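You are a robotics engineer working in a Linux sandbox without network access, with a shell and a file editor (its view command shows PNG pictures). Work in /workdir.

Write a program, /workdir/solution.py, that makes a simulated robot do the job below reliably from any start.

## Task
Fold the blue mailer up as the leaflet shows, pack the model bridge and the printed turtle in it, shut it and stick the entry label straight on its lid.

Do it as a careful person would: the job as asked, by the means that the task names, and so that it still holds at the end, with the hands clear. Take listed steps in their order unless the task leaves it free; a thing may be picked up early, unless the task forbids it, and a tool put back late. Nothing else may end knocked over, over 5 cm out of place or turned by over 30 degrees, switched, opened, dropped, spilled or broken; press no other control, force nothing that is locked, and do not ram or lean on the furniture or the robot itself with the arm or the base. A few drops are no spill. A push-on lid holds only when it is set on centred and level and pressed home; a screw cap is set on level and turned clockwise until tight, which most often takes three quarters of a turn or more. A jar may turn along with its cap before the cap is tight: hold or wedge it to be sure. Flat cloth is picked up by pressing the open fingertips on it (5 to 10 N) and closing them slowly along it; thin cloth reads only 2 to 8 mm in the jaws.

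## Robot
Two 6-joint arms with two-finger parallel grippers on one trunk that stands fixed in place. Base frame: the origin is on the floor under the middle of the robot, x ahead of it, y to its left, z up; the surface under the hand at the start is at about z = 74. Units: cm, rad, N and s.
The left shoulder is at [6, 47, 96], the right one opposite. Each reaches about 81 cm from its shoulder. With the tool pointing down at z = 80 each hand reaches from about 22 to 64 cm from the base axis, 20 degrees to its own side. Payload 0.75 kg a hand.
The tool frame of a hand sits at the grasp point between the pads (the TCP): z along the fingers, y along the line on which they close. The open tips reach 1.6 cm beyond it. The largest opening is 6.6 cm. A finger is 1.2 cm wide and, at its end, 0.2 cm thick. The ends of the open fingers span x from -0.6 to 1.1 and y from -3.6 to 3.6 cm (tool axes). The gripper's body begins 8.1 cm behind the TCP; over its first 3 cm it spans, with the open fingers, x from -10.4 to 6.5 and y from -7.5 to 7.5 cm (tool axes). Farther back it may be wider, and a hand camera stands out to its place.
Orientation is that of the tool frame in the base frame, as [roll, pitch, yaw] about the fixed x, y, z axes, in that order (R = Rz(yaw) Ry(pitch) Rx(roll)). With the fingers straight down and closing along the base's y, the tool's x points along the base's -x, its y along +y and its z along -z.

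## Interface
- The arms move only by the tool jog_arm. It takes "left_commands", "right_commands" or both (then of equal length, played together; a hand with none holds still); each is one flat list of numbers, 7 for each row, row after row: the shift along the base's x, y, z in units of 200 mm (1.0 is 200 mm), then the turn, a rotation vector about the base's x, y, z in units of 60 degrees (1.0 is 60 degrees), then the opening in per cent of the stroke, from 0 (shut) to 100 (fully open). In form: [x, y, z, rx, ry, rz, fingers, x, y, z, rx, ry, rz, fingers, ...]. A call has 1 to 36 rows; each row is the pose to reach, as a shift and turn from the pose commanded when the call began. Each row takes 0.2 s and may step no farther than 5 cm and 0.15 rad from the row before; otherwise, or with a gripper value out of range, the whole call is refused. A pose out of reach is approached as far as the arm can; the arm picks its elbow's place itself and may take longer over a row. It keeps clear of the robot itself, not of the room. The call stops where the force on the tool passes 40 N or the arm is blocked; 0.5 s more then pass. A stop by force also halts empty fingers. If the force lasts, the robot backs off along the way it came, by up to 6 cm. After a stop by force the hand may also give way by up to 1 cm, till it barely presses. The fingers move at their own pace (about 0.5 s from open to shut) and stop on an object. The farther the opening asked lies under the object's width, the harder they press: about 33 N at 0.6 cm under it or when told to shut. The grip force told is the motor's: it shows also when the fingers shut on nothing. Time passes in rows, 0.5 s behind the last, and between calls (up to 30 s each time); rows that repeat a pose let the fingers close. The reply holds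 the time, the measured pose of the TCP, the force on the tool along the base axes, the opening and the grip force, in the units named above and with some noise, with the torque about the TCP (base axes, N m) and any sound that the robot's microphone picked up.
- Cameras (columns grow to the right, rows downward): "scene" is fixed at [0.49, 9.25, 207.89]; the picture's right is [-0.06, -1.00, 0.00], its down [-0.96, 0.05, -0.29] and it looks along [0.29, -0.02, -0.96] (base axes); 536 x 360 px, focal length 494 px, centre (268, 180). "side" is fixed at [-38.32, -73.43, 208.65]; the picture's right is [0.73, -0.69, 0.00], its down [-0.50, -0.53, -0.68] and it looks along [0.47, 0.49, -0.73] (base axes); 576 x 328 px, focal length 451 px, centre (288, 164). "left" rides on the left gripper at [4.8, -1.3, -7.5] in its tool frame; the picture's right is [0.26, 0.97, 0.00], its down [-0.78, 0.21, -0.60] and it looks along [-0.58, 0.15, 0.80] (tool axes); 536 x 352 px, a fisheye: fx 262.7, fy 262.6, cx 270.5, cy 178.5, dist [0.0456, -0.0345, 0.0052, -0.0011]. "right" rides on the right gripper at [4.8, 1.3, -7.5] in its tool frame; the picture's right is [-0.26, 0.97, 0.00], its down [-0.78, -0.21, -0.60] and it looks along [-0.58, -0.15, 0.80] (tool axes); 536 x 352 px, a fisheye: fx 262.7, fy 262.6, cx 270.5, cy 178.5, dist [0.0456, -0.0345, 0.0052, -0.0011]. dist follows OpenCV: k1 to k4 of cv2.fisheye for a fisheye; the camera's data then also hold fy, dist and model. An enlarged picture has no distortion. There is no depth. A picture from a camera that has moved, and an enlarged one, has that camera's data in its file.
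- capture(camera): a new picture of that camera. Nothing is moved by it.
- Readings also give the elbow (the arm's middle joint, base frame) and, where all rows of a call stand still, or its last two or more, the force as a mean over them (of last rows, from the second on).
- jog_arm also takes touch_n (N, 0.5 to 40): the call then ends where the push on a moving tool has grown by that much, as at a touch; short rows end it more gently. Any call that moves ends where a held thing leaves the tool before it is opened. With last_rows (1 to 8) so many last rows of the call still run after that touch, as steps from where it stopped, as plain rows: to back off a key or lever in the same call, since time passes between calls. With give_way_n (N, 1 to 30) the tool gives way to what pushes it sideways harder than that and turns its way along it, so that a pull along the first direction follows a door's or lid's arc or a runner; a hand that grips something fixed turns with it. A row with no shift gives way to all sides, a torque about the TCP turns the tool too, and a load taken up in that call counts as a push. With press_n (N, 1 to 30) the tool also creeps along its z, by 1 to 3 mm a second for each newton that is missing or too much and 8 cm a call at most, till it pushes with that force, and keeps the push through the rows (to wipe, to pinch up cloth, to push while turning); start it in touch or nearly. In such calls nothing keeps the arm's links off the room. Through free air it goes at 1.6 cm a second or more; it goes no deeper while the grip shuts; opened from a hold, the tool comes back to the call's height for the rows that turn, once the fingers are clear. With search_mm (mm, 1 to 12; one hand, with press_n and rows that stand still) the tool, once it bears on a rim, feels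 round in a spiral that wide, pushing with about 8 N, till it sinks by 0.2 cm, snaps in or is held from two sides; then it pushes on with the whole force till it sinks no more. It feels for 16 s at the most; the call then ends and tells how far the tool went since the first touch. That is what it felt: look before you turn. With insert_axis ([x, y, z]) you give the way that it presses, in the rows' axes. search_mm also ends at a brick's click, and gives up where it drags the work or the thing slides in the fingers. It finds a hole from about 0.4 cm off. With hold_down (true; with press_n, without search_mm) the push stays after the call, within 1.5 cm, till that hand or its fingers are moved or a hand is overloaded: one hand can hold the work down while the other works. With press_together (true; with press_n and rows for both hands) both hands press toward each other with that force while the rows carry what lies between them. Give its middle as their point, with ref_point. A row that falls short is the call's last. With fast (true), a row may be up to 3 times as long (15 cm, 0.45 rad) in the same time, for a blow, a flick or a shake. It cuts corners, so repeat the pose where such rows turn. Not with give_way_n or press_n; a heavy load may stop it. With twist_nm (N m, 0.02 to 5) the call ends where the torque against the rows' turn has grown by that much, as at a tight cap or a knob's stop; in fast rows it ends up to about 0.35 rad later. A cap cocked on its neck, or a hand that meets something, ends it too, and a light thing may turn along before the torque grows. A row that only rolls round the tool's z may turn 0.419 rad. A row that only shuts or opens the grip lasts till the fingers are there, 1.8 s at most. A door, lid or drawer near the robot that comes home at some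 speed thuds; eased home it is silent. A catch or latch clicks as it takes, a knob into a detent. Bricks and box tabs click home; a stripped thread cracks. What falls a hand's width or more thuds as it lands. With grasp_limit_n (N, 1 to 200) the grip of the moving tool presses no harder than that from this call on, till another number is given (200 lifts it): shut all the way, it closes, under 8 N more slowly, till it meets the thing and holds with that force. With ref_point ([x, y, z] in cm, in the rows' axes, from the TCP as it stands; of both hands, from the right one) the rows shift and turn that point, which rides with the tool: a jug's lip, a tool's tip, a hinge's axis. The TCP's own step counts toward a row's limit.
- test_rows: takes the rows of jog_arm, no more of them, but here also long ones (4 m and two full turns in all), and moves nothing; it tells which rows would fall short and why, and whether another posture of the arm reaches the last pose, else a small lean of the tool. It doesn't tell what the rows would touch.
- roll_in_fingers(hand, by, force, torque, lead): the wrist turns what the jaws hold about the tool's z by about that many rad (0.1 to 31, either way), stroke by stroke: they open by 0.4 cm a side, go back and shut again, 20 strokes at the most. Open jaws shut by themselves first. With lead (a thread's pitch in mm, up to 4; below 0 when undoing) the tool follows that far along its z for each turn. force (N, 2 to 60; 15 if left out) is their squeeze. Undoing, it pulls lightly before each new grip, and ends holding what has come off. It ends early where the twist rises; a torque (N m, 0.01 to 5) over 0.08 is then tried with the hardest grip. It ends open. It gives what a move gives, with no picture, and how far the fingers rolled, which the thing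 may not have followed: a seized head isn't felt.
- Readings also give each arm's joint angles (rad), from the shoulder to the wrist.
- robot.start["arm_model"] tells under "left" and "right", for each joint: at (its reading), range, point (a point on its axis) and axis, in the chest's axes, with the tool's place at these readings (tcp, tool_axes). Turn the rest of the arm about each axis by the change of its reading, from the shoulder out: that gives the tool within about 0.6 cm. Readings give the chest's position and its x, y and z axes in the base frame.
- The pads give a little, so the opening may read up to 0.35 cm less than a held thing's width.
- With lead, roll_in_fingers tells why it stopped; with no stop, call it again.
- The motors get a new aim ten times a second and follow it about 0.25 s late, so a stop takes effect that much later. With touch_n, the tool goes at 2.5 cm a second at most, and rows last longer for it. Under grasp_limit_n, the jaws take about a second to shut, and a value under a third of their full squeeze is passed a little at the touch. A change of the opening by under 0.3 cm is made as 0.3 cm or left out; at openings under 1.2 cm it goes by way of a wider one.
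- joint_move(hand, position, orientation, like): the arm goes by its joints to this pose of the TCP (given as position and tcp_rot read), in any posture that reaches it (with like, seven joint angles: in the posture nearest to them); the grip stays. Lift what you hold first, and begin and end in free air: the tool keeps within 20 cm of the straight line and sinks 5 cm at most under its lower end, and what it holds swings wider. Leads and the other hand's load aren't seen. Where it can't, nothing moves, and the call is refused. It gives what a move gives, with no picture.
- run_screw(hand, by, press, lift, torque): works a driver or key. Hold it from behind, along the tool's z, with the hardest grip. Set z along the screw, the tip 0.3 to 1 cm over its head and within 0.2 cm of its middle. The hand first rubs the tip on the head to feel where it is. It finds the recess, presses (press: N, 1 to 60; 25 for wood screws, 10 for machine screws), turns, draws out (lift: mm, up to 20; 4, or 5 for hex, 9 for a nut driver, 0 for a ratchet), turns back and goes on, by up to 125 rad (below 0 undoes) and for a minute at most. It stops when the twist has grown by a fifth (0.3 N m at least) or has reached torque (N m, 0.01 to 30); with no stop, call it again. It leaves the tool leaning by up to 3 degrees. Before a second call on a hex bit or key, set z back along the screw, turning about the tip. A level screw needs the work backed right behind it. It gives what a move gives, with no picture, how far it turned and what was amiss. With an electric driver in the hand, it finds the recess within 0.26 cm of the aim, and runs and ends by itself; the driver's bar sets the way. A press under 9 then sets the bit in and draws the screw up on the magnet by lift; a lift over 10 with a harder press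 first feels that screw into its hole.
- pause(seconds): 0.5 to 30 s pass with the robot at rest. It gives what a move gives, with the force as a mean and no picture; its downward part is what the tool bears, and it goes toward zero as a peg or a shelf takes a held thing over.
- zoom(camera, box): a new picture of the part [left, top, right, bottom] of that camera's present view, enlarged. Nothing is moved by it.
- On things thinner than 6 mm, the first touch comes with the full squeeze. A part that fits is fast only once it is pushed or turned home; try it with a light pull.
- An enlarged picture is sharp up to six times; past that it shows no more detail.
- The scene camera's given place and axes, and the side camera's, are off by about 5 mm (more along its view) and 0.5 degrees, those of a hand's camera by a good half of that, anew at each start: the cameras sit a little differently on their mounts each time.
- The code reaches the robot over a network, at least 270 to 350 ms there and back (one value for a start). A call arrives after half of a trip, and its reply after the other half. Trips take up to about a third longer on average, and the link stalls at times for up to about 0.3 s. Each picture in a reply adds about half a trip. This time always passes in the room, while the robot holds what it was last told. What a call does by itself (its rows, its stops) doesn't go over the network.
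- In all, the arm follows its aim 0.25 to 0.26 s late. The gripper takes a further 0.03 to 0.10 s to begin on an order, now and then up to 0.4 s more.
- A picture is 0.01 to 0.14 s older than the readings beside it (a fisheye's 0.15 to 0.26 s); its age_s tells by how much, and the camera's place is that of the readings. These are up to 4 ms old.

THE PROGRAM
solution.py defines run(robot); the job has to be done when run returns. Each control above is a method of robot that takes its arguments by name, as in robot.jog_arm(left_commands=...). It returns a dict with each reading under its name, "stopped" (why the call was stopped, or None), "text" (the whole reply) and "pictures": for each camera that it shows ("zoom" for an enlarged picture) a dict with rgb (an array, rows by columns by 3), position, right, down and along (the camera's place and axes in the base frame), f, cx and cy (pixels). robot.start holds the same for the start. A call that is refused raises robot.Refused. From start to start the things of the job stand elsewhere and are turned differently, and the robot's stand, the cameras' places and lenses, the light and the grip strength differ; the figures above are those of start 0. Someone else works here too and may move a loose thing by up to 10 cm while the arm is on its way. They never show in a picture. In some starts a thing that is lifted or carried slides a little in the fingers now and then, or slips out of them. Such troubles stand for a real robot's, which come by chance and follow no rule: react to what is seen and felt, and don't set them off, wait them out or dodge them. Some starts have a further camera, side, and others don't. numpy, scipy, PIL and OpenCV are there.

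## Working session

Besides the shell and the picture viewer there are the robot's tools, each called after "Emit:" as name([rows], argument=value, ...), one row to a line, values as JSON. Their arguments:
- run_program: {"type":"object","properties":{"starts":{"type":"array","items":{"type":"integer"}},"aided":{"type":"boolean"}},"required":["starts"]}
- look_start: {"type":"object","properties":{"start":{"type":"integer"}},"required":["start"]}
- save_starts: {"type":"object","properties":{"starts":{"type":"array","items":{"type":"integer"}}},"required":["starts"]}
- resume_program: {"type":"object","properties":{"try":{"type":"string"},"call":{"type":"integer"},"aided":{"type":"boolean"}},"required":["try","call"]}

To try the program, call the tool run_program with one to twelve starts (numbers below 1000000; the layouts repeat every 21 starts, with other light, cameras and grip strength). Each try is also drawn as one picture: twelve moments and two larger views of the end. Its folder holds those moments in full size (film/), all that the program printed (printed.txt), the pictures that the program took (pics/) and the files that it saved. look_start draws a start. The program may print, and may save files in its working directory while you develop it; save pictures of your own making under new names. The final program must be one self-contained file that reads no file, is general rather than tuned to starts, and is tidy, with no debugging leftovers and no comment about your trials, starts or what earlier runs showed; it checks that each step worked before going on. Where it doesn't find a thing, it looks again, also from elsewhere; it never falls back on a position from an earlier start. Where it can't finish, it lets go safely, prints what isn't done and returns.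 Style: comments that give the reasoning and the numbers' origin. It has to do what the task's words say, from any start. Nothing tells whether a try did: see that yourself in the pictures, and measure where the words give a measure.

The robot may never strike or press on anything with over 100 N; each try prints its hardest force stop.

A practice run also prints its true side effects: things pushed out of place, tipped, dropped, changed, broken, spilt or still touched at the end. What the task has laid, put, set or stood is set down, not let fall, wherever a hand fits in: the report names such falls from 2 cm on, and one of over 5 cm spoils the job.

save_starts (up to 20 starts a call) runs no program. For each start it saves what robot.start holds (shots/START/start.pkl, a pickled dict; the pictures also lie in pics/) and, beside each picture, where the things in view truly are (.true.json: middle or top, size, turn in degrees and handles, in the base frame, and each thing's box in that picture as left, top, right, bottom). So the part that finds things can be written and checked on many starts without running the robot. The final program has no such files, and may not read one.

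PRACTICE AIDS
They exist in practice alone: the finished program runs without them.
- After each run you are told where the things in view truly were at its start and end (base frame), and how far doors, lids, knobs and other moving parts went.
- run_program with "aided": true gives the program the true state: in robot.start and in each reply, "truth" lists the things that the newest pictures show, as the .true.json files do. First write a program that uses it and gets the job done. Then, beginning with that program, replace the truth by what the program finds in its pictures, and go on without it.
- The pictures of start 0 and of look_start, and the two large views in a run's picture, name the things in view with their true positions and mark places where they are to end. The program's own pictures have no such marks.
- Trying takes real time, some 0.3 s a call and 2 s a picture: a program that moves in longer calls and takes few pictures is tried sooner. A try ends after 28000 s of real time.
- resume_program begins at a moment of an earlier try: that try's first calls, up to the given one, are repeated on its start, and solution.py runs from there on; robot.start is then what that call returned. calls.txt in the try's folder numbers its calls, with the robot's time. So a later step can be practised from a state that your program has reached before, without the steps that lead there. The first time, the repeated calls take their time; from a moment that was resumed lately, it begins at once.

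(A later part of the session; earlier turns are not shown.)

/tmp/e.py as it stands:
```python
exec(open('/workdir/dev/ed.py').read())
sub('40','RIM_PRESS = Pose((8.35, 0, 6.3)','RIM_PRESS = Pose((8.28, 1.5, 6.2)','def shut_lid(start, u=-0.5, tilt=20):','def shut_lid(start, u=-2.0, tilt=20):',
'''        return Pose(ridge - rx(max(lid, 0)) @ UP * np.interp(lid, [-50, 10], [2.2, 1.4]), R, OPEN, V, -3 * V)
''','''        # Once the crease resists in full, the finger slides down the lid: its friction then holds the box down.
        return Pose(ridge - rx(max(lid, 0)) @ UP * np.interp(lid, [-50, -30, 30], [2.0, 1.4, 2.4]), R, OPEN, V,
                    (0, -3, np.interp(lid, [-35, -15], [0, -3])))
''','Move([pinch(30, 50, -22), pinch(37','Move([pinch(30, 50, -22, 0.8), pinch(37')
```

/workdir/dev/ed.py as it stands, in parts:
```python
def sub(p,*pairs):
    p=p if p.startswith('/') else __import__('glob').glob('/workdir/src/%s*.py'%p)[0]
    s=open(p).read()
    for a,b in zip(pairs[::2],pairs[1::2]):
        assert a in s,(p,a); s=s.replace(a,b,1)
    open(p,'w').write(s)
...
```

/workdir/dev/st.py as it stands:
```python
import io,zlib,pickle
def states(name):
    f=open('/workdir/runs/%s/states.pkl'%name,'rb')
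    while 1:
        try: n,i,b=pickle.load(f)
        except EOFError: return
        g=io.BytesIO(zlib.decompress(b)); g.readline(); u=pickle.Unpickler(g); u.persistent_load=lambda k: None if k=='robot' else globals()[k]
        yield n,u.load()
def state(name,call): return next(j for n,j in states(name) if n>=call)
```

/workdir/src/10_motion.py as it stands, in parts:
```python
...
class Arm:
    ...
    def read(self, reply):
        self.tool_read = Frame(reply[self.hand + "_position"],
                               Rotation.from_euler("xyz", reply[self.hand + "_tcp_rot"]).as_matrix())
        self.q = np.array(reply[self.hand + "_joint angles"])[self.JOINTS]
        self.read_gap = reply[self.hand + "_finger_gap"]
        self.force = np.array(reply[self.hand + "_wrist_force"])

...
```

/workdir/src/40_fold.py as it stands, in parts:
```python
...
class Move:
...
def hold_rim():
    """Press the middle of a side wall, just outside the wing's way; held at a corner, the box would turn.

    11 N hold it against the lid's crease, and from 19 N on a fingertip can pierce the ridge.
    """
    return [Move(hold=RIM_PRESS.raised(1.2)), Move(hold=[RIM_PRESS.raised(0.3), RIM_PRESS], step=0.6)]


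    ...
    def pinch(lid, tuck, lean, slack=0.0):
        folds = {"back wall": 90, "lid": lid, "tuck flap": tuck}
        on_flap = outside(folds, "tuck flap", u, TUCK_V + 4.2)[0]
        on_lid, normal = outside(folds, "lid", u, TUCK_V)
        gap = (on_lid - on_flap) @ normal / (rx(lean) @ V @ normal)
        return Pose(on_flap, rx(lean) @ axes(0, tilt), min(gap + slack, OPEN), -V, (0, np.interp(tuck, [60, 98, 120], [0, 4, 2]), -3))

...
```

```bash
cd /workdir && cat src/60_job.py; cat dev/x.py; cat dev/e.py; cat /tmp/a.py
```

```text
# ---------------------------------------------------------------- the job

class Job(Bench):
    """The leaflet's steps. Each is looked at afterwards, and made again if it has not worked."""

    label_way = None                      # from which side and how steeply the hand takes the label

    def angle(self, *creases):
        return sum(self.mailer.folds[name] for name in creases)

    def stage(self, worker, moves, folds=None):
        return Stage(worker, moves, {**self.mailer.folds, **(folds or {})})

    def until(self, done, step, failure, tries=3):
        for _ in range(tries):
            if done():
                return
            try:
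                step()
            except Trouble as trouble:
                print(f"Once more: {trouble}.")
                self.stand_back()
                self.look()
        if not done():
            raise Trouble(failure)

    def fold(self, worker, skill, expected, later=(), held=False):
        """Make room for a fold, make it, and see what came of it."""
        for _ in range(3):
            self.bring(self.stage(worker, skill()), later, OTHER[worker] if held else None)
            if self.approach(worker, skill()[0]):
                self.perform(worker, skill()[1:])
                self.look(expected)
                return
        raise Trouble("the mailer does not lie still")

    def better_hand(self, *skills):
        """The hand that has more room to work with."""
        def room(hand):
            stages = [self.stage(hand, skill()) for skill in skills]
            return min(1.5, *(margin(self, [stage], best_place(self, [stage])) for stage in stages))

        return max(HANDS, key=room)

    def back_wall(self):
        def swing():
            self.until(lambda: self.angle(wing) > 13,
                       lambda: self.fold(hand, lift_wing, {wing: 24}, [self.stage(hand, raise_back_wall())]),
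                       "the lid's wing does not come off the table", 4)
            self.fold(hand, lambda: raise_back_wall(self.angle(wing)),
                      {"back wall": 88, "lid": -52, "front wall": 15, wing: 20, "left back ear": -45, "right back ear": -45})

        hand = self.better_hand(lift_wing, raise_back_wall)
        wing = hand + " lid wing"
        self.until(lambda: self.angle("back wall") > 70, swing, "the back wall does not stay up")

    def front_wall(self):
        hand = self.better_hand(raise_front_wall)
        self.until(lambda: self.angle("front wall") > 60,
                   lambda: self.fold(hand, raise_front_wall, {"front wall": 85, "left front ear": -12, "right front ear": -12}),
                   "the front wall does not stay up")

    def ears(self, hand):
        later = [self.stage(hand, skill()) for skill in (fold_front_ear, lift_side, raise_side, roll_side, lock_side)]
        for skill, ear in ((fold_back_ear, hand + " back ear"), (fold_front_ear, hand + " front ear")):
            self.until(lambda: self.angle(ear) > 72, lambda: self.fold(hand, skill, {ear: 88}, later, True),
                       f"the {ear} does not stay in")

    def side_wall(self, hand):
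        def roll():
            self.until(lambda: self.angle(outer, top, inner) > 13,
                       lambda: self.fold(hand, lift_side, {inner: 20}, [raising, rolling], True),
                       f"the {hand} side flap does not come off the table", 4)
            self.until(lambda: self.angle(outer) > 30, lambda: self.fold(hand, raise_side, {outer: 45}, [rolling], True),
                       f"the {hand} side wall does not stay up")
            first, *rest = roll_side(self.angle(outer), self.angle(top, inner))
            self.bring(self.stage(hand, [first, *rest, *righting, *lock_side()]), holder=OTHER[hand])
            if self.approach(hand, first):
                self.perform(hand, rest)
                if not 0.5 < self.rig[hand].read_gap < 1.6:
                    self.perform(hand, release_side())
                    raise Trouble(f"the {hand} side wall is not in the fingers")
                self.let_go()
                for first, *rest in filter(None, (righting, lock_side())):
                    self.travel(self.starts(hand, first), exactly=False, folds=home)
                    self.perform(hand, rest)
                self.perform(hand, release_side())
                self.look({**home, "back wall": 89})

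        outer, top, inner = home = {f"{hand} {part}": 90 for part in ("outer wall", "wall top", "inner wall")}
        righting = [] if self.locked else right_back_wall()
        raising, rolling = self.stage(hand, raise_side()), self.stage(hand, roll_side() + righting + lock_side(), {outer: 45})
        clicks = self.rig.clicks
        # From above, the inner wall is blue on blue; the click is the surer sign.
        self.until(lambda: self.angle(outer) > 75 and (self.rig.clicks > clicks or self.angle(top, inner) > 150),
                   roll, f"the {hand} side wall springs open", 4)
        self.until(lambda: self.rig.clicks > clicks, lambda: self.fold(hand, press_ridge, {}, held=True),
                   f"the {hand} side wall's tab does not click")
        self.lock(home)

    def lock(self, folds):
        """From now on these creases cannot move."""
        self.mailer = self.mailer.folded(folds)
        self.locked |= set(folds)

    def pack(self, toy):
        def places():
            self.look()
            return [self.mailer.frame @ toy.place @ Frame(R=rz(turn)) for turn in (0, 180)]

        def packed():
            self.park()
            middle, area = toy_patch(self.view("scene", self.mailer.frame.p, 25), toy)
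            return area > 4 and self.in_box(middle)

        def put_in():
            self.toys[toy.name] = self.search(toy.name, lambda view: find_toy(view, toy))
            if not self.grip_for(toy, places()):
                self.set_aside(toy, self.mailer.shape.points)
                self.park()
            self.carry(toy, places)

        self.let_go()
        self.until(packed, put_in, f"the {toy.name} is not in the box")

    def wing(self, hand):
        name, folding = hand + " lid wing", self.stage(hand, fold_wing(self.angle("lid")))
        self.until(lambda: self.angle(name) > 9,
                   lambda: self.fold(hand, lambda: crease_wing(self.angle("lid")), {name: 20}, [folding], True),
                   f"the {name} does not take a crease")
        self.until(lambda: self.angle(name) > 82,
                   lambda: self.fold(hand, lambda: fold_wing(self.angle("lid")), {name: 91, "lid": self.angle("lid") - 5}, held=True),
                   f"the {name} does not stay in")

    def tuck(self):
        self.until(lambda: self.angle("tuck flap") > 42,
                   lambda: self.fold("right", lambda: crease_tuck(self.angle("lid")), {"tuck flap": 56, "lid": -45}, held=True),
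                   "the tuck flap does not take a crease")

    def plan_label(self):
        """Choose the way to take the label; one that the box has already been placed for is not changed lightly."""
        def worth(way):
            stage = Stage("right", take_label(*way))
            points = self.label(stage.points)
            spare = min(1.2, stage.ease(self.rig, self.label), room.distance(points) - 0.4, points[:, 2].min() - TABLE_Z,
                        leeway(self.rig["right"], stage.nearest["right"].placed(self.label)))
            return spare - 0.02 * way[1] - 0.005 * abs(way[0] - 45) + 0.3 * (way == self.label_way)

        self.look_at_label(self.view("scene", self.label.p, 30))
        room = Shape([*PLATFORM.parts, self.leaflet])
        self.label_way = max(itertools.product((-20, 0, 20, 45, 60), range(17, 66, 8)), key=worth)

    def labelling(self, before=()):
        """The stage for laying the label, which also leaves the hand room to take it from the feeder."""
        moves = [*before, *(move.within(LABEL_ON_LID) for move in lay_label(self.label_way[0]) + rub_label())]
        return Stage("right", moves, self.mailer.folds, self.label(Stage("right", take_label(*self.label_way)).points))

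    def lid(self):
        def shut():
            if self.angle("lid") < 0:                 # else the lid is in the way of a hold on the front wall
                self.park()
                self.plan_label()
                self.bring(self.labelling(hold_rim() + shut_lid(self.angle("lid"))), holder="left")
                self.let_go()
                self.look()
            if self.approach("right", Move(shut_lid(self.angle("lid"))[0].work, hold_rim()[0].hold)):
                self.perform("right", hold_rim() + shut_lid(self.angle("lid"))[1:])
                self.park()
                self.look({"lid": 91, "tuck flap": 88})

        self.until(lambda: self.angle("lid") > 84, shut, "the lid does not stay shut")
        self.lock({"lid": 91})

    def label_on_lid(self):
        self.park()
        self.look()
        place = self.mailer.frame @ LABEL_ON_LID
        return label_in(self.view("scene", place.p, 18), place)

    def stick_label(self):
        def take():
            self.plan_label()
            if margin(self, [self.labelling()], self.mailer.frame) < 0:
                self.bring(self.labelling())
                self.park()
                self.look()
            first, *rest = take_label(*self.label_way)
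            self.travel({"right": first.work[0].placed(self.label)})
            self.perform("right", rest, self.label)
            self.label_held = True

        def lay():
            if not self.label_held:
                take()
            side = self.label_way[0]
            unhidden = self.mailer
            if not any(self.approach("right", lay_label(side)[0].within(LABEL_ON_LID)) for _ in range(3)):
                raise Trouble("the mailer does not lie still")
            if apart(unhidden.frame, self.mailer.frame) < 0.8:            # then the look without hands was the truer one
                self.mailer = unhidden
            held = self.rig["right"].pose.tool @ label_grip(side, 0).tool.inv()
            slip = label_in(self.view("scene", held.p, 18), held)
            self.label_held = False
            if not slip:
                raise Trouble("the label is not in the fingers")
            if apart(slip, Frame()) < 1.6:            # picture and grip each err by about 1.5 degrees
                slip = Frame(R=rz(slip.yaw / 2))
            self.perform("right", lay_label(side, slip)[1:], self.mailer.frame @ LABEL_ON_LID)

        self.until(self.label_on_lid, lay, "the label is not on the lid")
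        first, *rest = (move.within(LABEL_ON_LID @ self.label_on_lid()) for move in rub_label())
        self.approach("right", first)
        self.perform("right", rest)
        stuck = self.label_on_lid()
        if not stuck or abs(stuck.yaw) > 6:
            raise Trouble("the label does not lie straight on the lid")

    def make_room_to_pack(self):
        self.lock({"front wall": 90, "back wall": 90})
        down = [Pose(toy.place.p + z * UP, axes(turn), toy.width) for toy, turn in zip(TOYS, (-90, 180)) for z in (0.5, 8)]
        self.bring(self.stage("left", [Move([pose.mirrored() for pose in down])]), holder="right")

    def steps(self):
        return [("find everything", self.survey),
                ("fold the back wall up", self.back_wall),
                ("fold the front wall up", self.front_wall),
                *((f"fold the {hand} ears in", functools.partial(self.ears, hand)) for hand in HANDS),
                *((f"fold and lock the {hand} side wall", functools.partial(self.side_wall, hand)) for hand in HANDS[::-1]),
                ("bring the box within reach", self.make_room_to_pack),
                *((f"pack the {toy.name}", functools.partial(self.pack, toy)) for toy in TOYS),
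                ("fold the lid's left wing", functools.partial(self.wing, "left")),
                ("crease the tuck flap", self.tuck),
                ("fold the lid's right wing", functools.partial(self.wing, "right")),
                ("shut the lid", self.lid),
                ("stick the label on", self.stick_label)]


def run(robot):
    job = Job(robot)
    steps = job.steps()
    try:
        while steps:
            steps[0][1]()
            del steps[0]
    except (Trouble, robot.Refused) as trouble:
        print(f"Stopped, because {trouble}. Not done: {'; '.join(name for name, _ in steps)}.")
        with contextlib.suppress(Trouble, robot.Refused):
            job.stand_back()
    else:
        print("The mailer is folded, packed, shut and labelled.")
def run(robot):
    rig=Rig(robot); out=[]
    for hand in HANDS:
      a=rig[hand]; s=SIDE[hand]
      for az in (10,30,50):
        for z in (85,88,91,94,97,100,104):
          for name,R in (('label',label_grip(60,25).R),('flat',axes(0,70)),('down',axes(90,0))):
            def tool(r):
                P=Pose((0,0,0),R).of(hand); F=Frame(a.shoulder*(1,1,0)+rz(s*az)@(r,0,z),rz(-90+s*(az-27)))
                return P.placed(F).tool
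            T=[tool(r) for r in np.arange(34,17,-.5)]
            rows=[float(n) for t in T for n in (*(t.p-a.command.p)/20,*to_rotvec(t.R@a.command.R.T)/np.radians(60),0)]
            try: r=robot.test_rows(**{hand+'_commands':rows})
            except robot.Refused as e: log(hand,az,z,name,'refused',str(e)[:100]); continue
            out.append((hand,az,z,name,[(t.p,t.R) for t in T],r['text']))
    pickle.dump(out,open('probe.pkl','wb'))
def run(robot):
    steps(*begin(robot))
import glob,pickle
exec(''.join(open(f).read() for f in sorted(glob.glob('/workdir/src/*.py')))); exec(open('/workdir/dev/st.py').read())
np.set_printoptions(suppress=True,precision=1,linewidth=200)
M=shut_lid(-55)
for p,lid in zip([M[1].work[-1]]+M[2].work+M[3].work+M[4].work,(30,30,37,43,47,48,56,64)):
    tip=p.p+np.sign(p.R[:,1]@V)*p.R[:,1]*p.gap/2
    print(lid,(Mailer(Frame(),{'back wall':90,'lid':lid}).panel('lid').inv()(tip)-(0,TUCK_V,0)),round(p.gap,1))
print([ (p.p-np.sign(p.R[:,1]@V)*p.R[:,1]*p.gap/2) for p in M[1].work[-4:]+M[2].work])
for lid in (5,15,30): print(lid,[outside({'back wall':90,'lid':lid,'tuck flap':55},'tuck flap',0,v)[0] for v in (TUCK_V,TUCK_V+4.2,TUCK_END)])
```

```bash
cd /workdir && export OMP_NUM_THREADS=1; python3 /tmp/a.py; cat src/20_mailer.py; cat dev/dev.py; diff bak106/40_fold.py src/40_fold.py | tail -60
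```

```text
30 [-2.  -2.4  0. ] 6.6
30 [-2.  -2.  -0.5] 6.1
37 [-2.  -3.4 -0.1] 6.6
43 [-2.  -4.2 -0.1] 6.6
47 [-2.  -4.5 -0.2] 6.1
48 [-2.  -4.2  0. ] 4.4
56 [-2.  -4.3  0. ] 4.5
64 [-2.  -4.5 -0. ] 4.7
[array([-2. , -1.5, 13.5]), array([-2. , -2.7, 14. ]), array([-2. , -3.7, 14.3]), array([-2. , -4.6, 14.1]), array([-2. , -3.9, 14.5]), array([-2. , -4.9, 12.2]), array([-2. , -5. , 10.1]), array([-2. , -4.4,  8.6])]
5 [array([-0. ,  3.9, 14.9]), array([-0. ,  0.3, 17. ]), array([-0. , -0.5, 17.5])]
15 [array([-0. ,  2.4, 14.6]), array([-0. , -1.6, 16.1]), array([-0. , -2.5, 16.4])]
30 [array([-0. ,  0.2, 13.7]), array([-0. , -4. , 14.1]), array([-0. , -4.9, 14.2])]
# ---------------------------------------------------------------- the mailer
# Mailer frame: u to the right, v toward the lid, z up, origin under the middle of the
# floor. All sizes were measured on enlarged pictures of the flat blank.

CARD = 0.28                               # thickness; the creases lie at half of it
HALF_U, HALF_V, WALL = 8.83, 4.65, 5.7    # floor's half sizes, height of the walls
EAR_U, EAR_END = 8.49, 12.7
TOP_U, INNER_U, INNER_END = 14.53, 15.2, 20.7
LID_V, TUCK_V, TUCK_END = 10.35, 19.3, 24.45
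WING_U, WING_END = 7.73, 12.5
FLOOR = block((-HALF_U, HALF_U), (-HALF_V, HALF_V), [0])
SHUT_BOX = Shape([np.vstack([FLOOR, FLOOR + (WALL + CARD) * UP])])


def both_halves(half):
    return half + [(-u, v) for u, v in half[::-1]]


def list_panels():
    """Name: parent, direction from the crease to the free end, crease's place, outline."""
    panels = {
        "floor": (None, 0, 0, both_halves([(HALF_U, -HALF_V), (HALF_U, HALF_V)])),
        "front wall": ("floor", -90, HALF_V, both_halves([(EAR_U, -LID_V), (EAR_U, -HALF_V)])),
        "back wall": ("floor", 90, HALF_V, both_halves([(EAR_U, HALF_V), (EAR_U, LID_V)])),
        "lid": ("back wall", 90, LID_V, both_halves([(WING_U, LID_V), (WING_U, TUCK_V)])),
        "tuck flap": ("lid", 90, TUCK_V, both_halves([(7.25, TUCK_V), (7.25, 22.45), (6.98, 23.45),
                                                     (6.25, 24.18), (5.25, TUCK_END)]))}
    ear = [(EAR_U, 5.0), (EAR_END, 5.0), (EAR_END, 8.55), (10.3, 10.05), (EAR_U, 10.1)]
    for hand, s in SIDE.items():
        for name, parent, crease, outline in (
                ("front ear", "front wall", EAR_U, [(u, -v) for u, v in ear[::-1]]),
                ("back ear", "back wall", EAR_U, ear),
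                ("outer wall", "floor", HALF_U, [(HALF_U, -4.75), (TOP_U, -4.75), (TOP_U, 4.75), (HALF_U, 4.75)]),
                ("wall top", hand + " outer wall", TOP_U,
                 [(TOP_U, -4.35), (INNER_U, -4.35), (INNER_U, 4.35), (TOP_U, 4.35)]),
                ("inner wall", hand + " wall top", INNER_U,
                 [(INNER_U, -4.33), (INNER_END, -4.05), (INNER_END, 4.05), (INNER_U, 4.33)]),
                ("lid wing", "lid", WING_U, [(WING_U, 10.6), (8.6, 10.8), (10, 11.6), (11.4, 12.9),
                                             (WING_END, 14.4), (WING_END, 17.0), (WING_U, 18.65)])):
            panels[f"{hand} {name}"] = (parent, 90 - 90 * s, crease, [(s * u, v) for u, v in outline[::s]])
    return panels


def cut_faces(name):
    """Those narrow faces of a panel that are no creases, as rows of indices into its corners."""
    outline = np.array(PANELS[name][3])
    count = len(outline)
    creases = [np.isclose(outline @ (cosd(direction), sind(direction)), crease)
               for other, (parent, direction, crease, _) in PANELS.items() if parent and name in (other, parent)]
    return np.array([(i, j, j + count, i + count) for i, j in zip(range(count), np.roll(range(count), -1))
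                     if not any(on[i] and on[j] for on in creases)], int).reshape(-1, 4)


PANELS = list_panels()
CUT_FACES = {name: cut_faces(name) for name in PANELS}


class Mailer:
    """Where the mailer lies and how far each crease is folded (degrees)."""

    def __init__(self, frame, folds=None):
        self.frame = frame
        self.folds = {**dict.fromkeys(PANELS, 0.0), **(folds or {})}

    def folded(self, folds):
        return Mailer(self.frame, {**self.folds, **folds})

    def panel(self, name):
        """Takes points of the flat blank to where this panel has them, in the mailer frame."""
        parent, direction, crease, _ = PANELS[name]
        if parent is None:
            return Frame()
        R = rz(direction) @ ry(-self.folds[name]) @ rz(-direction)
        pivot = rz(direction) @ (crease, 0, CARD / 2)
        return self.panel(parent) @ Frame(pivot - R @ pivot, R)

    def corners(self, name, z=CARD / 2):
        """A panel's outline in the base frame."""
        return (self.frame @ self.panel(name))([(u, v, z) for u, v in PANELS[name][3]])

    def slabs(self):
        """Each panel's corners in the base frame: those of its outer face, then those of its inner face."""
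        return {name: (self.frame @ self.panel(name))([(u, v, z) for z in (0, CARD) for u, v in PANELS[name][3]])
                for name in PANELS}

    @property
    def showing(self):
        """The panels that are not shut in."""
        return [name for name in PANELS
                if not ("ear" in name and self.folds[name.split()[0] + " wall top"] > 80)
                and not (PANELS[name][0] == "lid" and self.folds["lid"] > 80 and self.folds[name] > 80)]

    def shape(self):
        return Shape(list(self.slabs.values()))



import pickle, base64, zlib, time, traceback, sys
np.set_printoptions(suppress=True,precision=1,linewidth=200)
DRY=globals().get('DRY',False)
LOG=sys.stdout if DRY else open('log.txt','w',buffering=1)
TRACE=open('trace.txt','w',buffering=1)
def log(*a): print(*a,file=LOG); print(*a,file=TRACE)
def ab(n): return 'lid' if n=='lid' else ''.join(w[0] for w in n.split())
class Counter:
    def __init__(s,robot,n=0): s._r=robot; s.n=n; s.T={}; s.fresh={}; s.clock=0; s.pics=[]
    def __getattr__(s,k):
        f=getattr(s._r,k)
        if k in('start','Refused') or not callable(f): return f
        def g(**kw):
            s.n+=1; r=f(**kw); s.clock=r.get('clock',s.clock)
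            if k=='jog_arm':
                s.fresh={}; t=' '.join(l for l in r['text'].split('\n') if not l.startswith(("left_", "right_", "chest", "clock", "left joints", "right joints", "stops so"))).strip()
                if t and not DRY: log('  !!',s.n,t[:130].replace('the force on the tool passed its limit','FORCE').split('(the readings')[0])
            else:
                for t in r.get('truth',[]): s.T[t['name']]=s.fresh[t['name']]=t
            return r
        return g
class _P(pickle.Pickler):
    def persistent_id(s,o):
        if isinstance(o,Counter): return 'robot'
        if isinstance(o,type) and globals().get(o.__name__) is o and o.__module__==Counter.__module__: return o.__name__
def mark(name,robot,obj):
    with open('state_%s.pkl'%name,'wb') as f: f.write(b'%d\n'%robot.n); _P(f).dump(obj)
def restore(robot):
    import io
    f=io.BytesIO(zlib.decompress(base64.b64decode(RESUME))); robot.n=int(f.readline())
    u=pickle.Unpickler(f); u.persistent_load=lambda k: robot if k=='robot' else globals()[k]
    return u.load()
Arm.doubt=.3; Bench.label_held=False
def fs(F): return '(%.1f %.1f %.0f)'%(*F.p[:2],F.yaw)
def wrapm(cls,name,after):
    old=getattr(cls,name)
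    def f(s,*a,**k):
        r=old(s,*a,**k); after(s,r,*a,**k); return r
    setattr(cls,name,f)
LOOKLOG=[]
def spy(job):
    R=job.robot; G=globals(); fit=G['fit_mailer']; last={}
    def on_view(s,v,*a): v.call=R.n; v.arms={h:(s.rig[h].q.copy(),s.rig[h].read_gap) for h in HANDS}
    wrapm(Bench,'view',on_view)
    def fit2(views,m,loose,doubts):
        t=time.process_time(); r=m if DRY else fit(views,m,loose,doubts); last.update(t=time.process_time()-t,loose=loose,doubts=doubts,ag=agreement(views[0],r))
        fr=lambda m:((*m.frame.p[:2],m.frame.yaw),m.folds)
        if not DRY:
            with open('looks.pkl','ab') as f: pickle.dump(dict(views=[(v.name,v.call,v.arms) for v in views],guess=fr(m),fit=fr(r),loose=loose,doubts=doubts,truth=dict(R.fresh),K=getattr(job,'K',None) and (job.K.p,job.K.R),cal=({h:(job.rig[h].offsets,job.rig[h].mount) for h in HANDS},job.rig.scene_mount)),f)
        return r
    G['fit_mailer']=fit2
    def on_look(s,r,expected=None,*a,**k):
        m=R.fresh.get('blue mailer'); M=s.mailer; txt=''; bad=last['ag']<.8
        if m:
            T=on_table(*m['centre'][:2],m['yaw'])
            if not hasattr(s,'K'): s.K=M.frame@T.inv()
            e=(s.K@T).inv()@M.frame; txt='e(%.1f %.1f %.0f)'%(*e.p[:2],e.yaw)+(' TILT %d'%m['tilt'] if m['tilt']>1 else ''); bad|=np.abs(e.p).max()>.35 or abs(e.yaw)>2 or m['tilt']>1
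        for n in PANELS:
            t=R.fresh.get('blue mailer '+n,{}).get('now'); a=M.folds[n]; off=t is not None and abs(t-a)>(25 if 'wing' in n and a<50 else 14); bad|=off
            if n in (expected or()) or off: txt+=' %s=%.0f'%(ab(n),a)+('' if t is None else '/%.0f'%t)+'*'*int(off)
        line='  %s %d %s a%.2f %s'%('L' if expected else 'l',R.n,fs(M.frame),last['ag'],txt)
        log(line) if expected or bad else print(line,file=TRACE)
    wrapm(Bench,'look',on_look)
    wrapm(Bench,'drag',lambda s,r,g: log('  drag',R.n,fs(g),'got',fs(s.mailer.frame)))
    wrapm(Bench,'slide',lambda s,r,h,g: log('  slide',R.n,fs(g),'got',fs(s.mailer.frame)))
    wrapm(Bench,'carry',lambda s,r,t,p,**k: log('  carried',R.n,t.name,fs(s.toys[t.name]) if t.name in s.toys else 'box'))
    li=G['label_in']
    def li2(v,f): r=li(v,f); log('  label_in',R.n,r and fs(r)); return r
    G['label_in']=li2
    def on_move(s,ok,paths,**k):
        F=job.mailer.frame if job.mailer else Frame()
        print('    m',R.n,sys._getframe(2).f_code.co_name,' | '.join('%s %s e%s F%s g%.1f'%(h[0],F.inv()(s[h].target.p),F.R.T@(s[h].pose.p-s[h].target.p),np.round(F.R.T@s[h].force).astype(int),s[h].read_gap) for h in HANDS if h in paths or s[h].push.any()),file=TRACE)
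    wrapm(Rig,'move',on_move)
    def keep(*a,**k):
        if DRY: return
        import io
        j=copy.copy(job); j.mailer=job.mailer and Mailer(job.mailer.frame,job.mailer.folds); f=io.BytesIO(); f.write(b'%d\n'%R.n); _P(f).dump(j)
        with open('states.pkl','ab') as g: pickle.dump((R.n,getattr(job,'step',0),zlib.compress(f.getvalue())),g)
    wrapm(Rig,'move',keep); wrapm(Bench,'look',keep)
    G['print']=lambda *a,file=None,**k: __import__('builtins').print(*a,file=file,**k) if file else log('  P',R.n,*a)

def snap(job,name,point,size,tag):
    cam=job.cameras[name]
    if name in HANDS: cam.q=job.rig[name].q
    cam.place(); v=job.view(name,np.asarray(point,float),size); cv2.imwrite('v%s.png'%tag,np.uint8(v.rgb[...,::-1]))
def steps(robot,job,stop=99):
    t0=time.time()
    for i,(name,step) in enumerate(job.steps()):
        if RESUME and i<=int(FROM.split('_')[0]) or i>stop: continue
        job.step=i
        try: step()
        except Exception as e:
            log('FAIL',i,name,robot.n,repr(e),' < '.join('%s:%d'%(f.name,f.lineno) for f in traceback.extract_tb(e.__traceback__)[:0:-1] if f.name not in('f','until','<lambda>'))); return False
        mark(i,robot,job); log('== %d: call %d, %.0f s sim, %.0f real'%(i,robot.n,robot.clock,time.time()-t0))
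    return True
def begin(robot):
    if not RESUME and not DRY: pickle.dump(robot.start,open('start.pkl','wb'))
    robot=Counter(robot); job=restore(robot) if RESUME else Job(robot); spy(job); return robot,job
def truth(job,tag,side='left',pic=True):
    R=job.robot; R.fresh.clear(); p=job.mailer.frame((SIDE[side]*8,0,3))
    snap(job,'scene',p,14,tag)
    log('  T',R.n,tag,' '.join('%s=%.0f'%(ab(n[12:]),t['now']) for n,t in R.fresh.items() if 'now' in t and OTHER[side] not in n and ab(n[12:]) not in('llw','rlw','lid','tf')),'tilt',R.fresh.get('blue mailer',{}).get('tilt'))
def where(job,tag,size=24,names=('lid','tuck flap','front wall')):
    R=job.robot; R.fresh.clear(); snap(job,'scene',job.mailer.frame((0,0,5)),size,tag); m=R.fresh['blue mailer']; T=job.mailer.frame.inv()@job.K@on_table(*m['centre'][:2],m['yaw'])
    log('  W',R.n,tag,fs(T),'tilt',m['tilt'],' '.join('%s=%.0f'%(ab(n),R.fresh.get('blue mailer '+n,{}).get('now',-99)) for n in names))
@functools.lru_cache(None)
def _sdf():
    chart, flat = Chart((-30, -20), (30, 35), 40), Mailer(Frame()); mask = chart.drawn(flat.slabs.values())
    return chart,(cv2.distanceTransform(1 - mask, cv2.DIST_L2, 0) - cv2.distanceTransform(mask, cv2.DIST_L2, 0)) / chart.scale
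def tiperr(v,F):
    chart,beyond=_sdf(); px,out=v.card_edges(); eye=v.eye; d=lambda px: sample(beyond, chart.cells(F.inv()(v.points(px, TABLE_Z + CARD))))
    g=np.linalg.norm(v.points(px + out, TABLE_Z) - v.points(px, TABLE_Z), axis=1); k=(np.abs(d(px))<1.5)&(g<.5)&(d(px+out)-d(px)>.6*g); px,g=px[k],g[k]
    def f(x): v.eye=nudged(eye,x*[1,1,1,.05,.05,.05]); return np.r_[np.arctan((d(px)/g+.45)/2)*2,x]
    x=least_squares(f,np.zeros(6),lambda x:approx_fprime(x,f,.01)).x; m1=np.median(np.abs(f(x))); tip=v.tool(TIP)
    return 'n%d m%.2f true-believed %s rot %s'%(len(px),m1,np.round(F.R.T@(v.eye(eye.inv()(tip))-tip),2).tolist(),np.degrees(F.R.T@to_rotvec(v.eye.R@eye.R.T)))
222c222
<         above, rising = start.raised(7), [start] + [push(a, first, 3) for a in np.linspace(risen, 90, 4)]
---
>         above, rising = start.shifted((4.5, 0, 6)), [start] + [push(a, first, 3) for a in np.linspace(risen, 90, 4)]
274a275,290
> def wing_crease(lid):
>     """A frame whose z axis is the wing's crease and whose y axis points out of the lid's outer face."""
>     return Frame((WING_U, HALF_V, WALL + CARD / 2), rx(lid))
> 
> 
> def crease_wing(lid):
>     """Turn a wing in the grip; pushed, its fresh crease would hold and the lid give way."""
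>     def grip(angle, gap=0.0, reach=1.4):
>         return Pose((reach, 0, 4.5), axes(0, 70), gap).placed(wing_crease(lid) @ Frame(R=rz(-angle)))
> 
>     return [Move(grip(0, 4.5, 7)),
>             Move([grip(0, 4.5), grip(0, 1.5), grip(0)], rest=3, grasp_limit_n=200),
>             Move([grip(a) for a in range(12, 49, 12)], rest=DWELL // 3),
>             Move([grip(24), grip(22, 3), grip(22, 3, 7.5)])]
> 
> 
276c292
<     """Push a wing round from the side, while the lid still leans back and is clear of the holding hand.
---
>     """Push a creased wing round from the side, while the lid still leans back and is clear of the holding hand.
278c294
<     The lid gives by some 20 degrees until the crease yields, and then comes to bear on the other finger.
---
>     The lid gives by some 20 degrees, and then comes to bear on the other finger.
280,281d295
<     crease = Frame((WING_U, HALF_V, WALL + CARD / 2), rx(lid))
< 
286c300
<                     turn @ V * -force * [1, angle < 90, 1]).placed(crease)
---
>                     turn @ V * -force * [1, angle < 90, 1]).placed(wing_crease(lid))
294c308
<     """Turn the tuck flap over in the grip; pushed, its fresh crease would hold and the lid give way."""
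---
>     """Turn the tuck flap over in the grip, as a wing is."""
305c319
< RIM_PRESS = Pose((8.35, 0, 6.3), ry(72) @ axes(-90), force=-13 * UP)
---
> RIM_PRESS = Pose((8.28, 1.5, 6.2), ry(72) @ axes(-90), force=-13 * UP)
316c330
< def shut_lid(start, u=-0.5, tilt=20):
---
> def shut_lid(start, u=-2.0, tilt=20):
326c340,342
<         return Pose(ridge - rx(max(lid, 0)) @ UP * np.interp(lid, [-50, 10], [2.2, 1.4]), R, OPEN, V, -3 * V)
---
>         # Once the crease resists in full, the finger slides down the lid: its friction then holds the box down.
>         return Pose(ridge - rx(max(lid, 0)) @ UP * np.interp(lid, [-50, -30, 30], [2.0, 1.4, 2.4]), R, OPEN, V,
>                     (0, -3, np.interp(lid, [-35, -15], [0, -3])))
340c356
<             Move([pinch(30, 50, -22), pinch(37, 66, -15, 0.7), pinch(43, 82, -5, 0.7), pinch(47, 98, 5, 0.3)], step=0.5),
---
>             Move([pinch(30, 50, -22, 0.8), pinch(37, 66, -15, 0.7), pinch(43, 82, -5, 0.7), pinch(47, 98, 5, 0.3)], step=0.5),
```

```bash
cd /workdir && cat tr.sh; ./tr.sh 113_start87 528 548; ./tr.sh 113_start85 0 1 >/dev/null; grep -n "shut the lid\|stick the label" runs/113_start85/printed.txt runs/113_start87/printed.txt
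```

```text
#!/bin/bash
awk -v a=$2 -v b=$3 '$2>=a && $2<=b' /workdir/runs/$1/trace.txt | sed 's/  */ /g; s/\[ /[/g; s/ \]/]/g; s/\. / /g; s/\.\]/]/g; s/perform/p/; s/-0\([] ]\)/0\1/g' | cut -c1-170
 m 528 f l [-8.4 0 7.5] e[0 0 0] F[1 1 2] g0.0 | r [7.5 10.7 14.2] e[0.1 -0.1 0] F[6 -7 -1] g6.6
 l 531 (40.2 -3.0 -95) a0.95 e(-0.1 0.0 -1)
 m 532 f l [-8.3 0 7.5] e[-0.1 0 -0.2] F[2 2 -2] g0.0
 m 533 f l [-8.3 0 6.3] e[-0.2 -0.1 -0.4] F[-2 -1 10] g0.0
 m 534 f l [-8.3 0 6.3] e[-0.3 -0.4 -1.2] F[-2 1 2] g0.0 | r [-0.5 -2.1 13.7] e[-0.5 -0.5 0.1] F[-1 2 2] g6.6
 m 535 f l [-8.3 0 6.3] e[-0.3 -0.4 -1.2] F[0 -1 2] g0.0 | r [-0.5 -1.4 8.9] e[0.7 1.2 0.2] F[-8 6 0] g6.4
 m 536 f l [-8.3 0 6.3] e[-0.4 -0.3 -1.2] F[0 -1 3] g0.0 | r [-0.5 -0.9 8.4] e[0.5 0.6 0] F[-5 4 0] g4.4
 m 537 f l [-8.3 0 6.3] e[-0.5 -0.2 -1.2] F[-2 0 2] g0.0 | r [-0.5 -1.3 6.7] e[0.5 0.6 -0.1] F[-1 1 4] g4.7
 m 538 f l [-8.3 0 6.3] e[-0.5 -0.2 -1.2] F[-1 0 2] g0.0 | r [-0.5 -3.9 6.3] e[0.6 1.7 0.6] F[-5 8 10] g4.8
 m 539 f l [-8.3 0 6.3] e[-0.4 -0.4 -1.2] F[0 -1 2] g0.0 | r [-0.5 -5.7 6.1] e[0 1.1 0.8] F[3 0 20] g4.8
 m 540 f l [-11.2 0 8.2] e[0.1 0 0.1] F[3 6 -6] g0.0 | r [-0.5 -5.7 6.1] e[0 1.1 0.8] F[2 1 20] g4.8
 m 541 f r [-0.5 -5.7 13] e[-0.2 0.1 0] F[0 1 -4] g4.7
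 m 542 f l [-51.6 -17.9 22] e[0 -0.1 -0.1] F[0 4 0] g0.0 | r [48 -9 22] e[-0.1 -0.2 0.1] F[0 1 -4] g4.7
 L 543 (35.0 -3.1 -97) a0.80 e(0.6 3.0 -2) lid=89 tf=53
 l 544 (35.1 -2.9 -95) a0.78 e(0.4 3.0 -0)
 label_in 545 None
 P 547 Once more: the hands find no hold by which to slide the blank.
 m 548 f l [-52.1 -12.4 21.9] e[0 -0.2 -0.1] F[0 1 2] g3.5
```

```bash
cd /workdir && export OMP_NUM_THREADS=1; cat dev/ed.py; python3 - <<'E'
exec(open('dev/ed.py').read())
sub('40','np.interp(lid, [-50, -30, 30], [2.0, 1.4, 2.4])','np.interp(lid, [-50, -30, 22, 30], [2.0, 1.0, 1.45, 1.6])',
 'pinch(30, 50, -22, 0.8)','pinch(31, 54, -22)',
 'Press the middle of a side wall, just outside the wing\'s way; held at a corner, the box would turn.',
 'Press a side wall just outside the wing\'s way; held at a corner the box would turn, and further forward tip over.')
E
python3 /tmp/a.py | head -9; grep -n "== 12\|== 13" runs/113_start85/log.txt runs/113_start87/log.txt; grep -n "7.5\] e" runs/113_start85/trace.txt | tail -5
```

```text
def sub(p,*pairs):
    p=p if p.startswith('/') else __import__('glob').glob('/workdir/src/%s*.py'%p)[0]
    s=open(p).read()
    for a,b in zip(pairs[::2],pairs[1::2]):
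        assert a in s,(p,a); s=s.replace(a,b,1)
    open(p,'w').write(s)
def cut(p,a,b,new):
    p=p if p.startswith('/') else __import__('glob').glob('/workdir/src/%s*.py'%p)[0]
    s=open(p).read(); i=s.index(a); j=s.index(b,i) if b else len(s); open(p,'w').write(s[:i]+new+s[j:])
30 [-2.  -1.6  0. ] 6.6
30 [-2.  -2.   0.1] 5.7
37 [-2.  -3.4 -0.1] 6.6
43 [-2.  -4.2 -0.1] 6.6
47 [-2.  -4.5 -0.2] 6.1
48 [-2.  -4.2  0. ] 4.4
56 [-2.  -4.3  0. ] 4.5
64 [-2.  -4.5 -0. ] 4.7
[array([-2. , -1.5, 14.1]), array([-2. , -2.8, 14.7]), array([-2. , -4. , 15.1]), array([-2. , -5. , 14.7]), array([-2. , -4.1, 14. ]), array([-2. , -4.9, 12.2]), array([-2. , -5. , 10.1]), array([-2. , -4.4,  8.6])]
runs/113_start85/log.txt:44:== 12: call 513, 1122 s sim, 1612 real
runs/113_start85/log.txt:52:== 13: call 566, 1245 s sim, 1789 real
runs/113_start87/log.txt:52:== 12: call 512, 1167 s sim, 1773 real
runs/113_start87/log.txt:55:== 13: call 543, 1247 s sim, 1914 real
346:    m 527 f l [-8.4  0.   7.5] e[ 0.1 -0.  -0.1] F[1 1 2] g0.0 | r [ 7.5 11.  13.8] e[ 0. -0. -0.] F[ 7 -8  0] g6.3
348:    m 531 f l [-8.3 -0.   7.5] e[ 0.  -0.1 -0.1] F[-1 -5  3] g0.0
362:    m 545 f l [-8.3  0.   7.5] e[-0.1  0.1 -0.2] F[-2 -3  4] g0.0 | r [ 7.5 -3.3 15.7] e[ 0.1  0.1 -0. ] F[ 6 -3  1] g6.5
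364:    m 549 f l [-8.3  0.   7.5] e[-0.  0.  0.] F[ 1  4 -5] g0.0 | r [ 7.5 -3.8 14.3] e[ 0.1 -0.  -0. ] F[ 7 -4  0] g6.5
366:    m 553 f l [-8.3  0.   7.5] e[-0.  -0.1  0.1] F[-1 -4  1] g0.0
```

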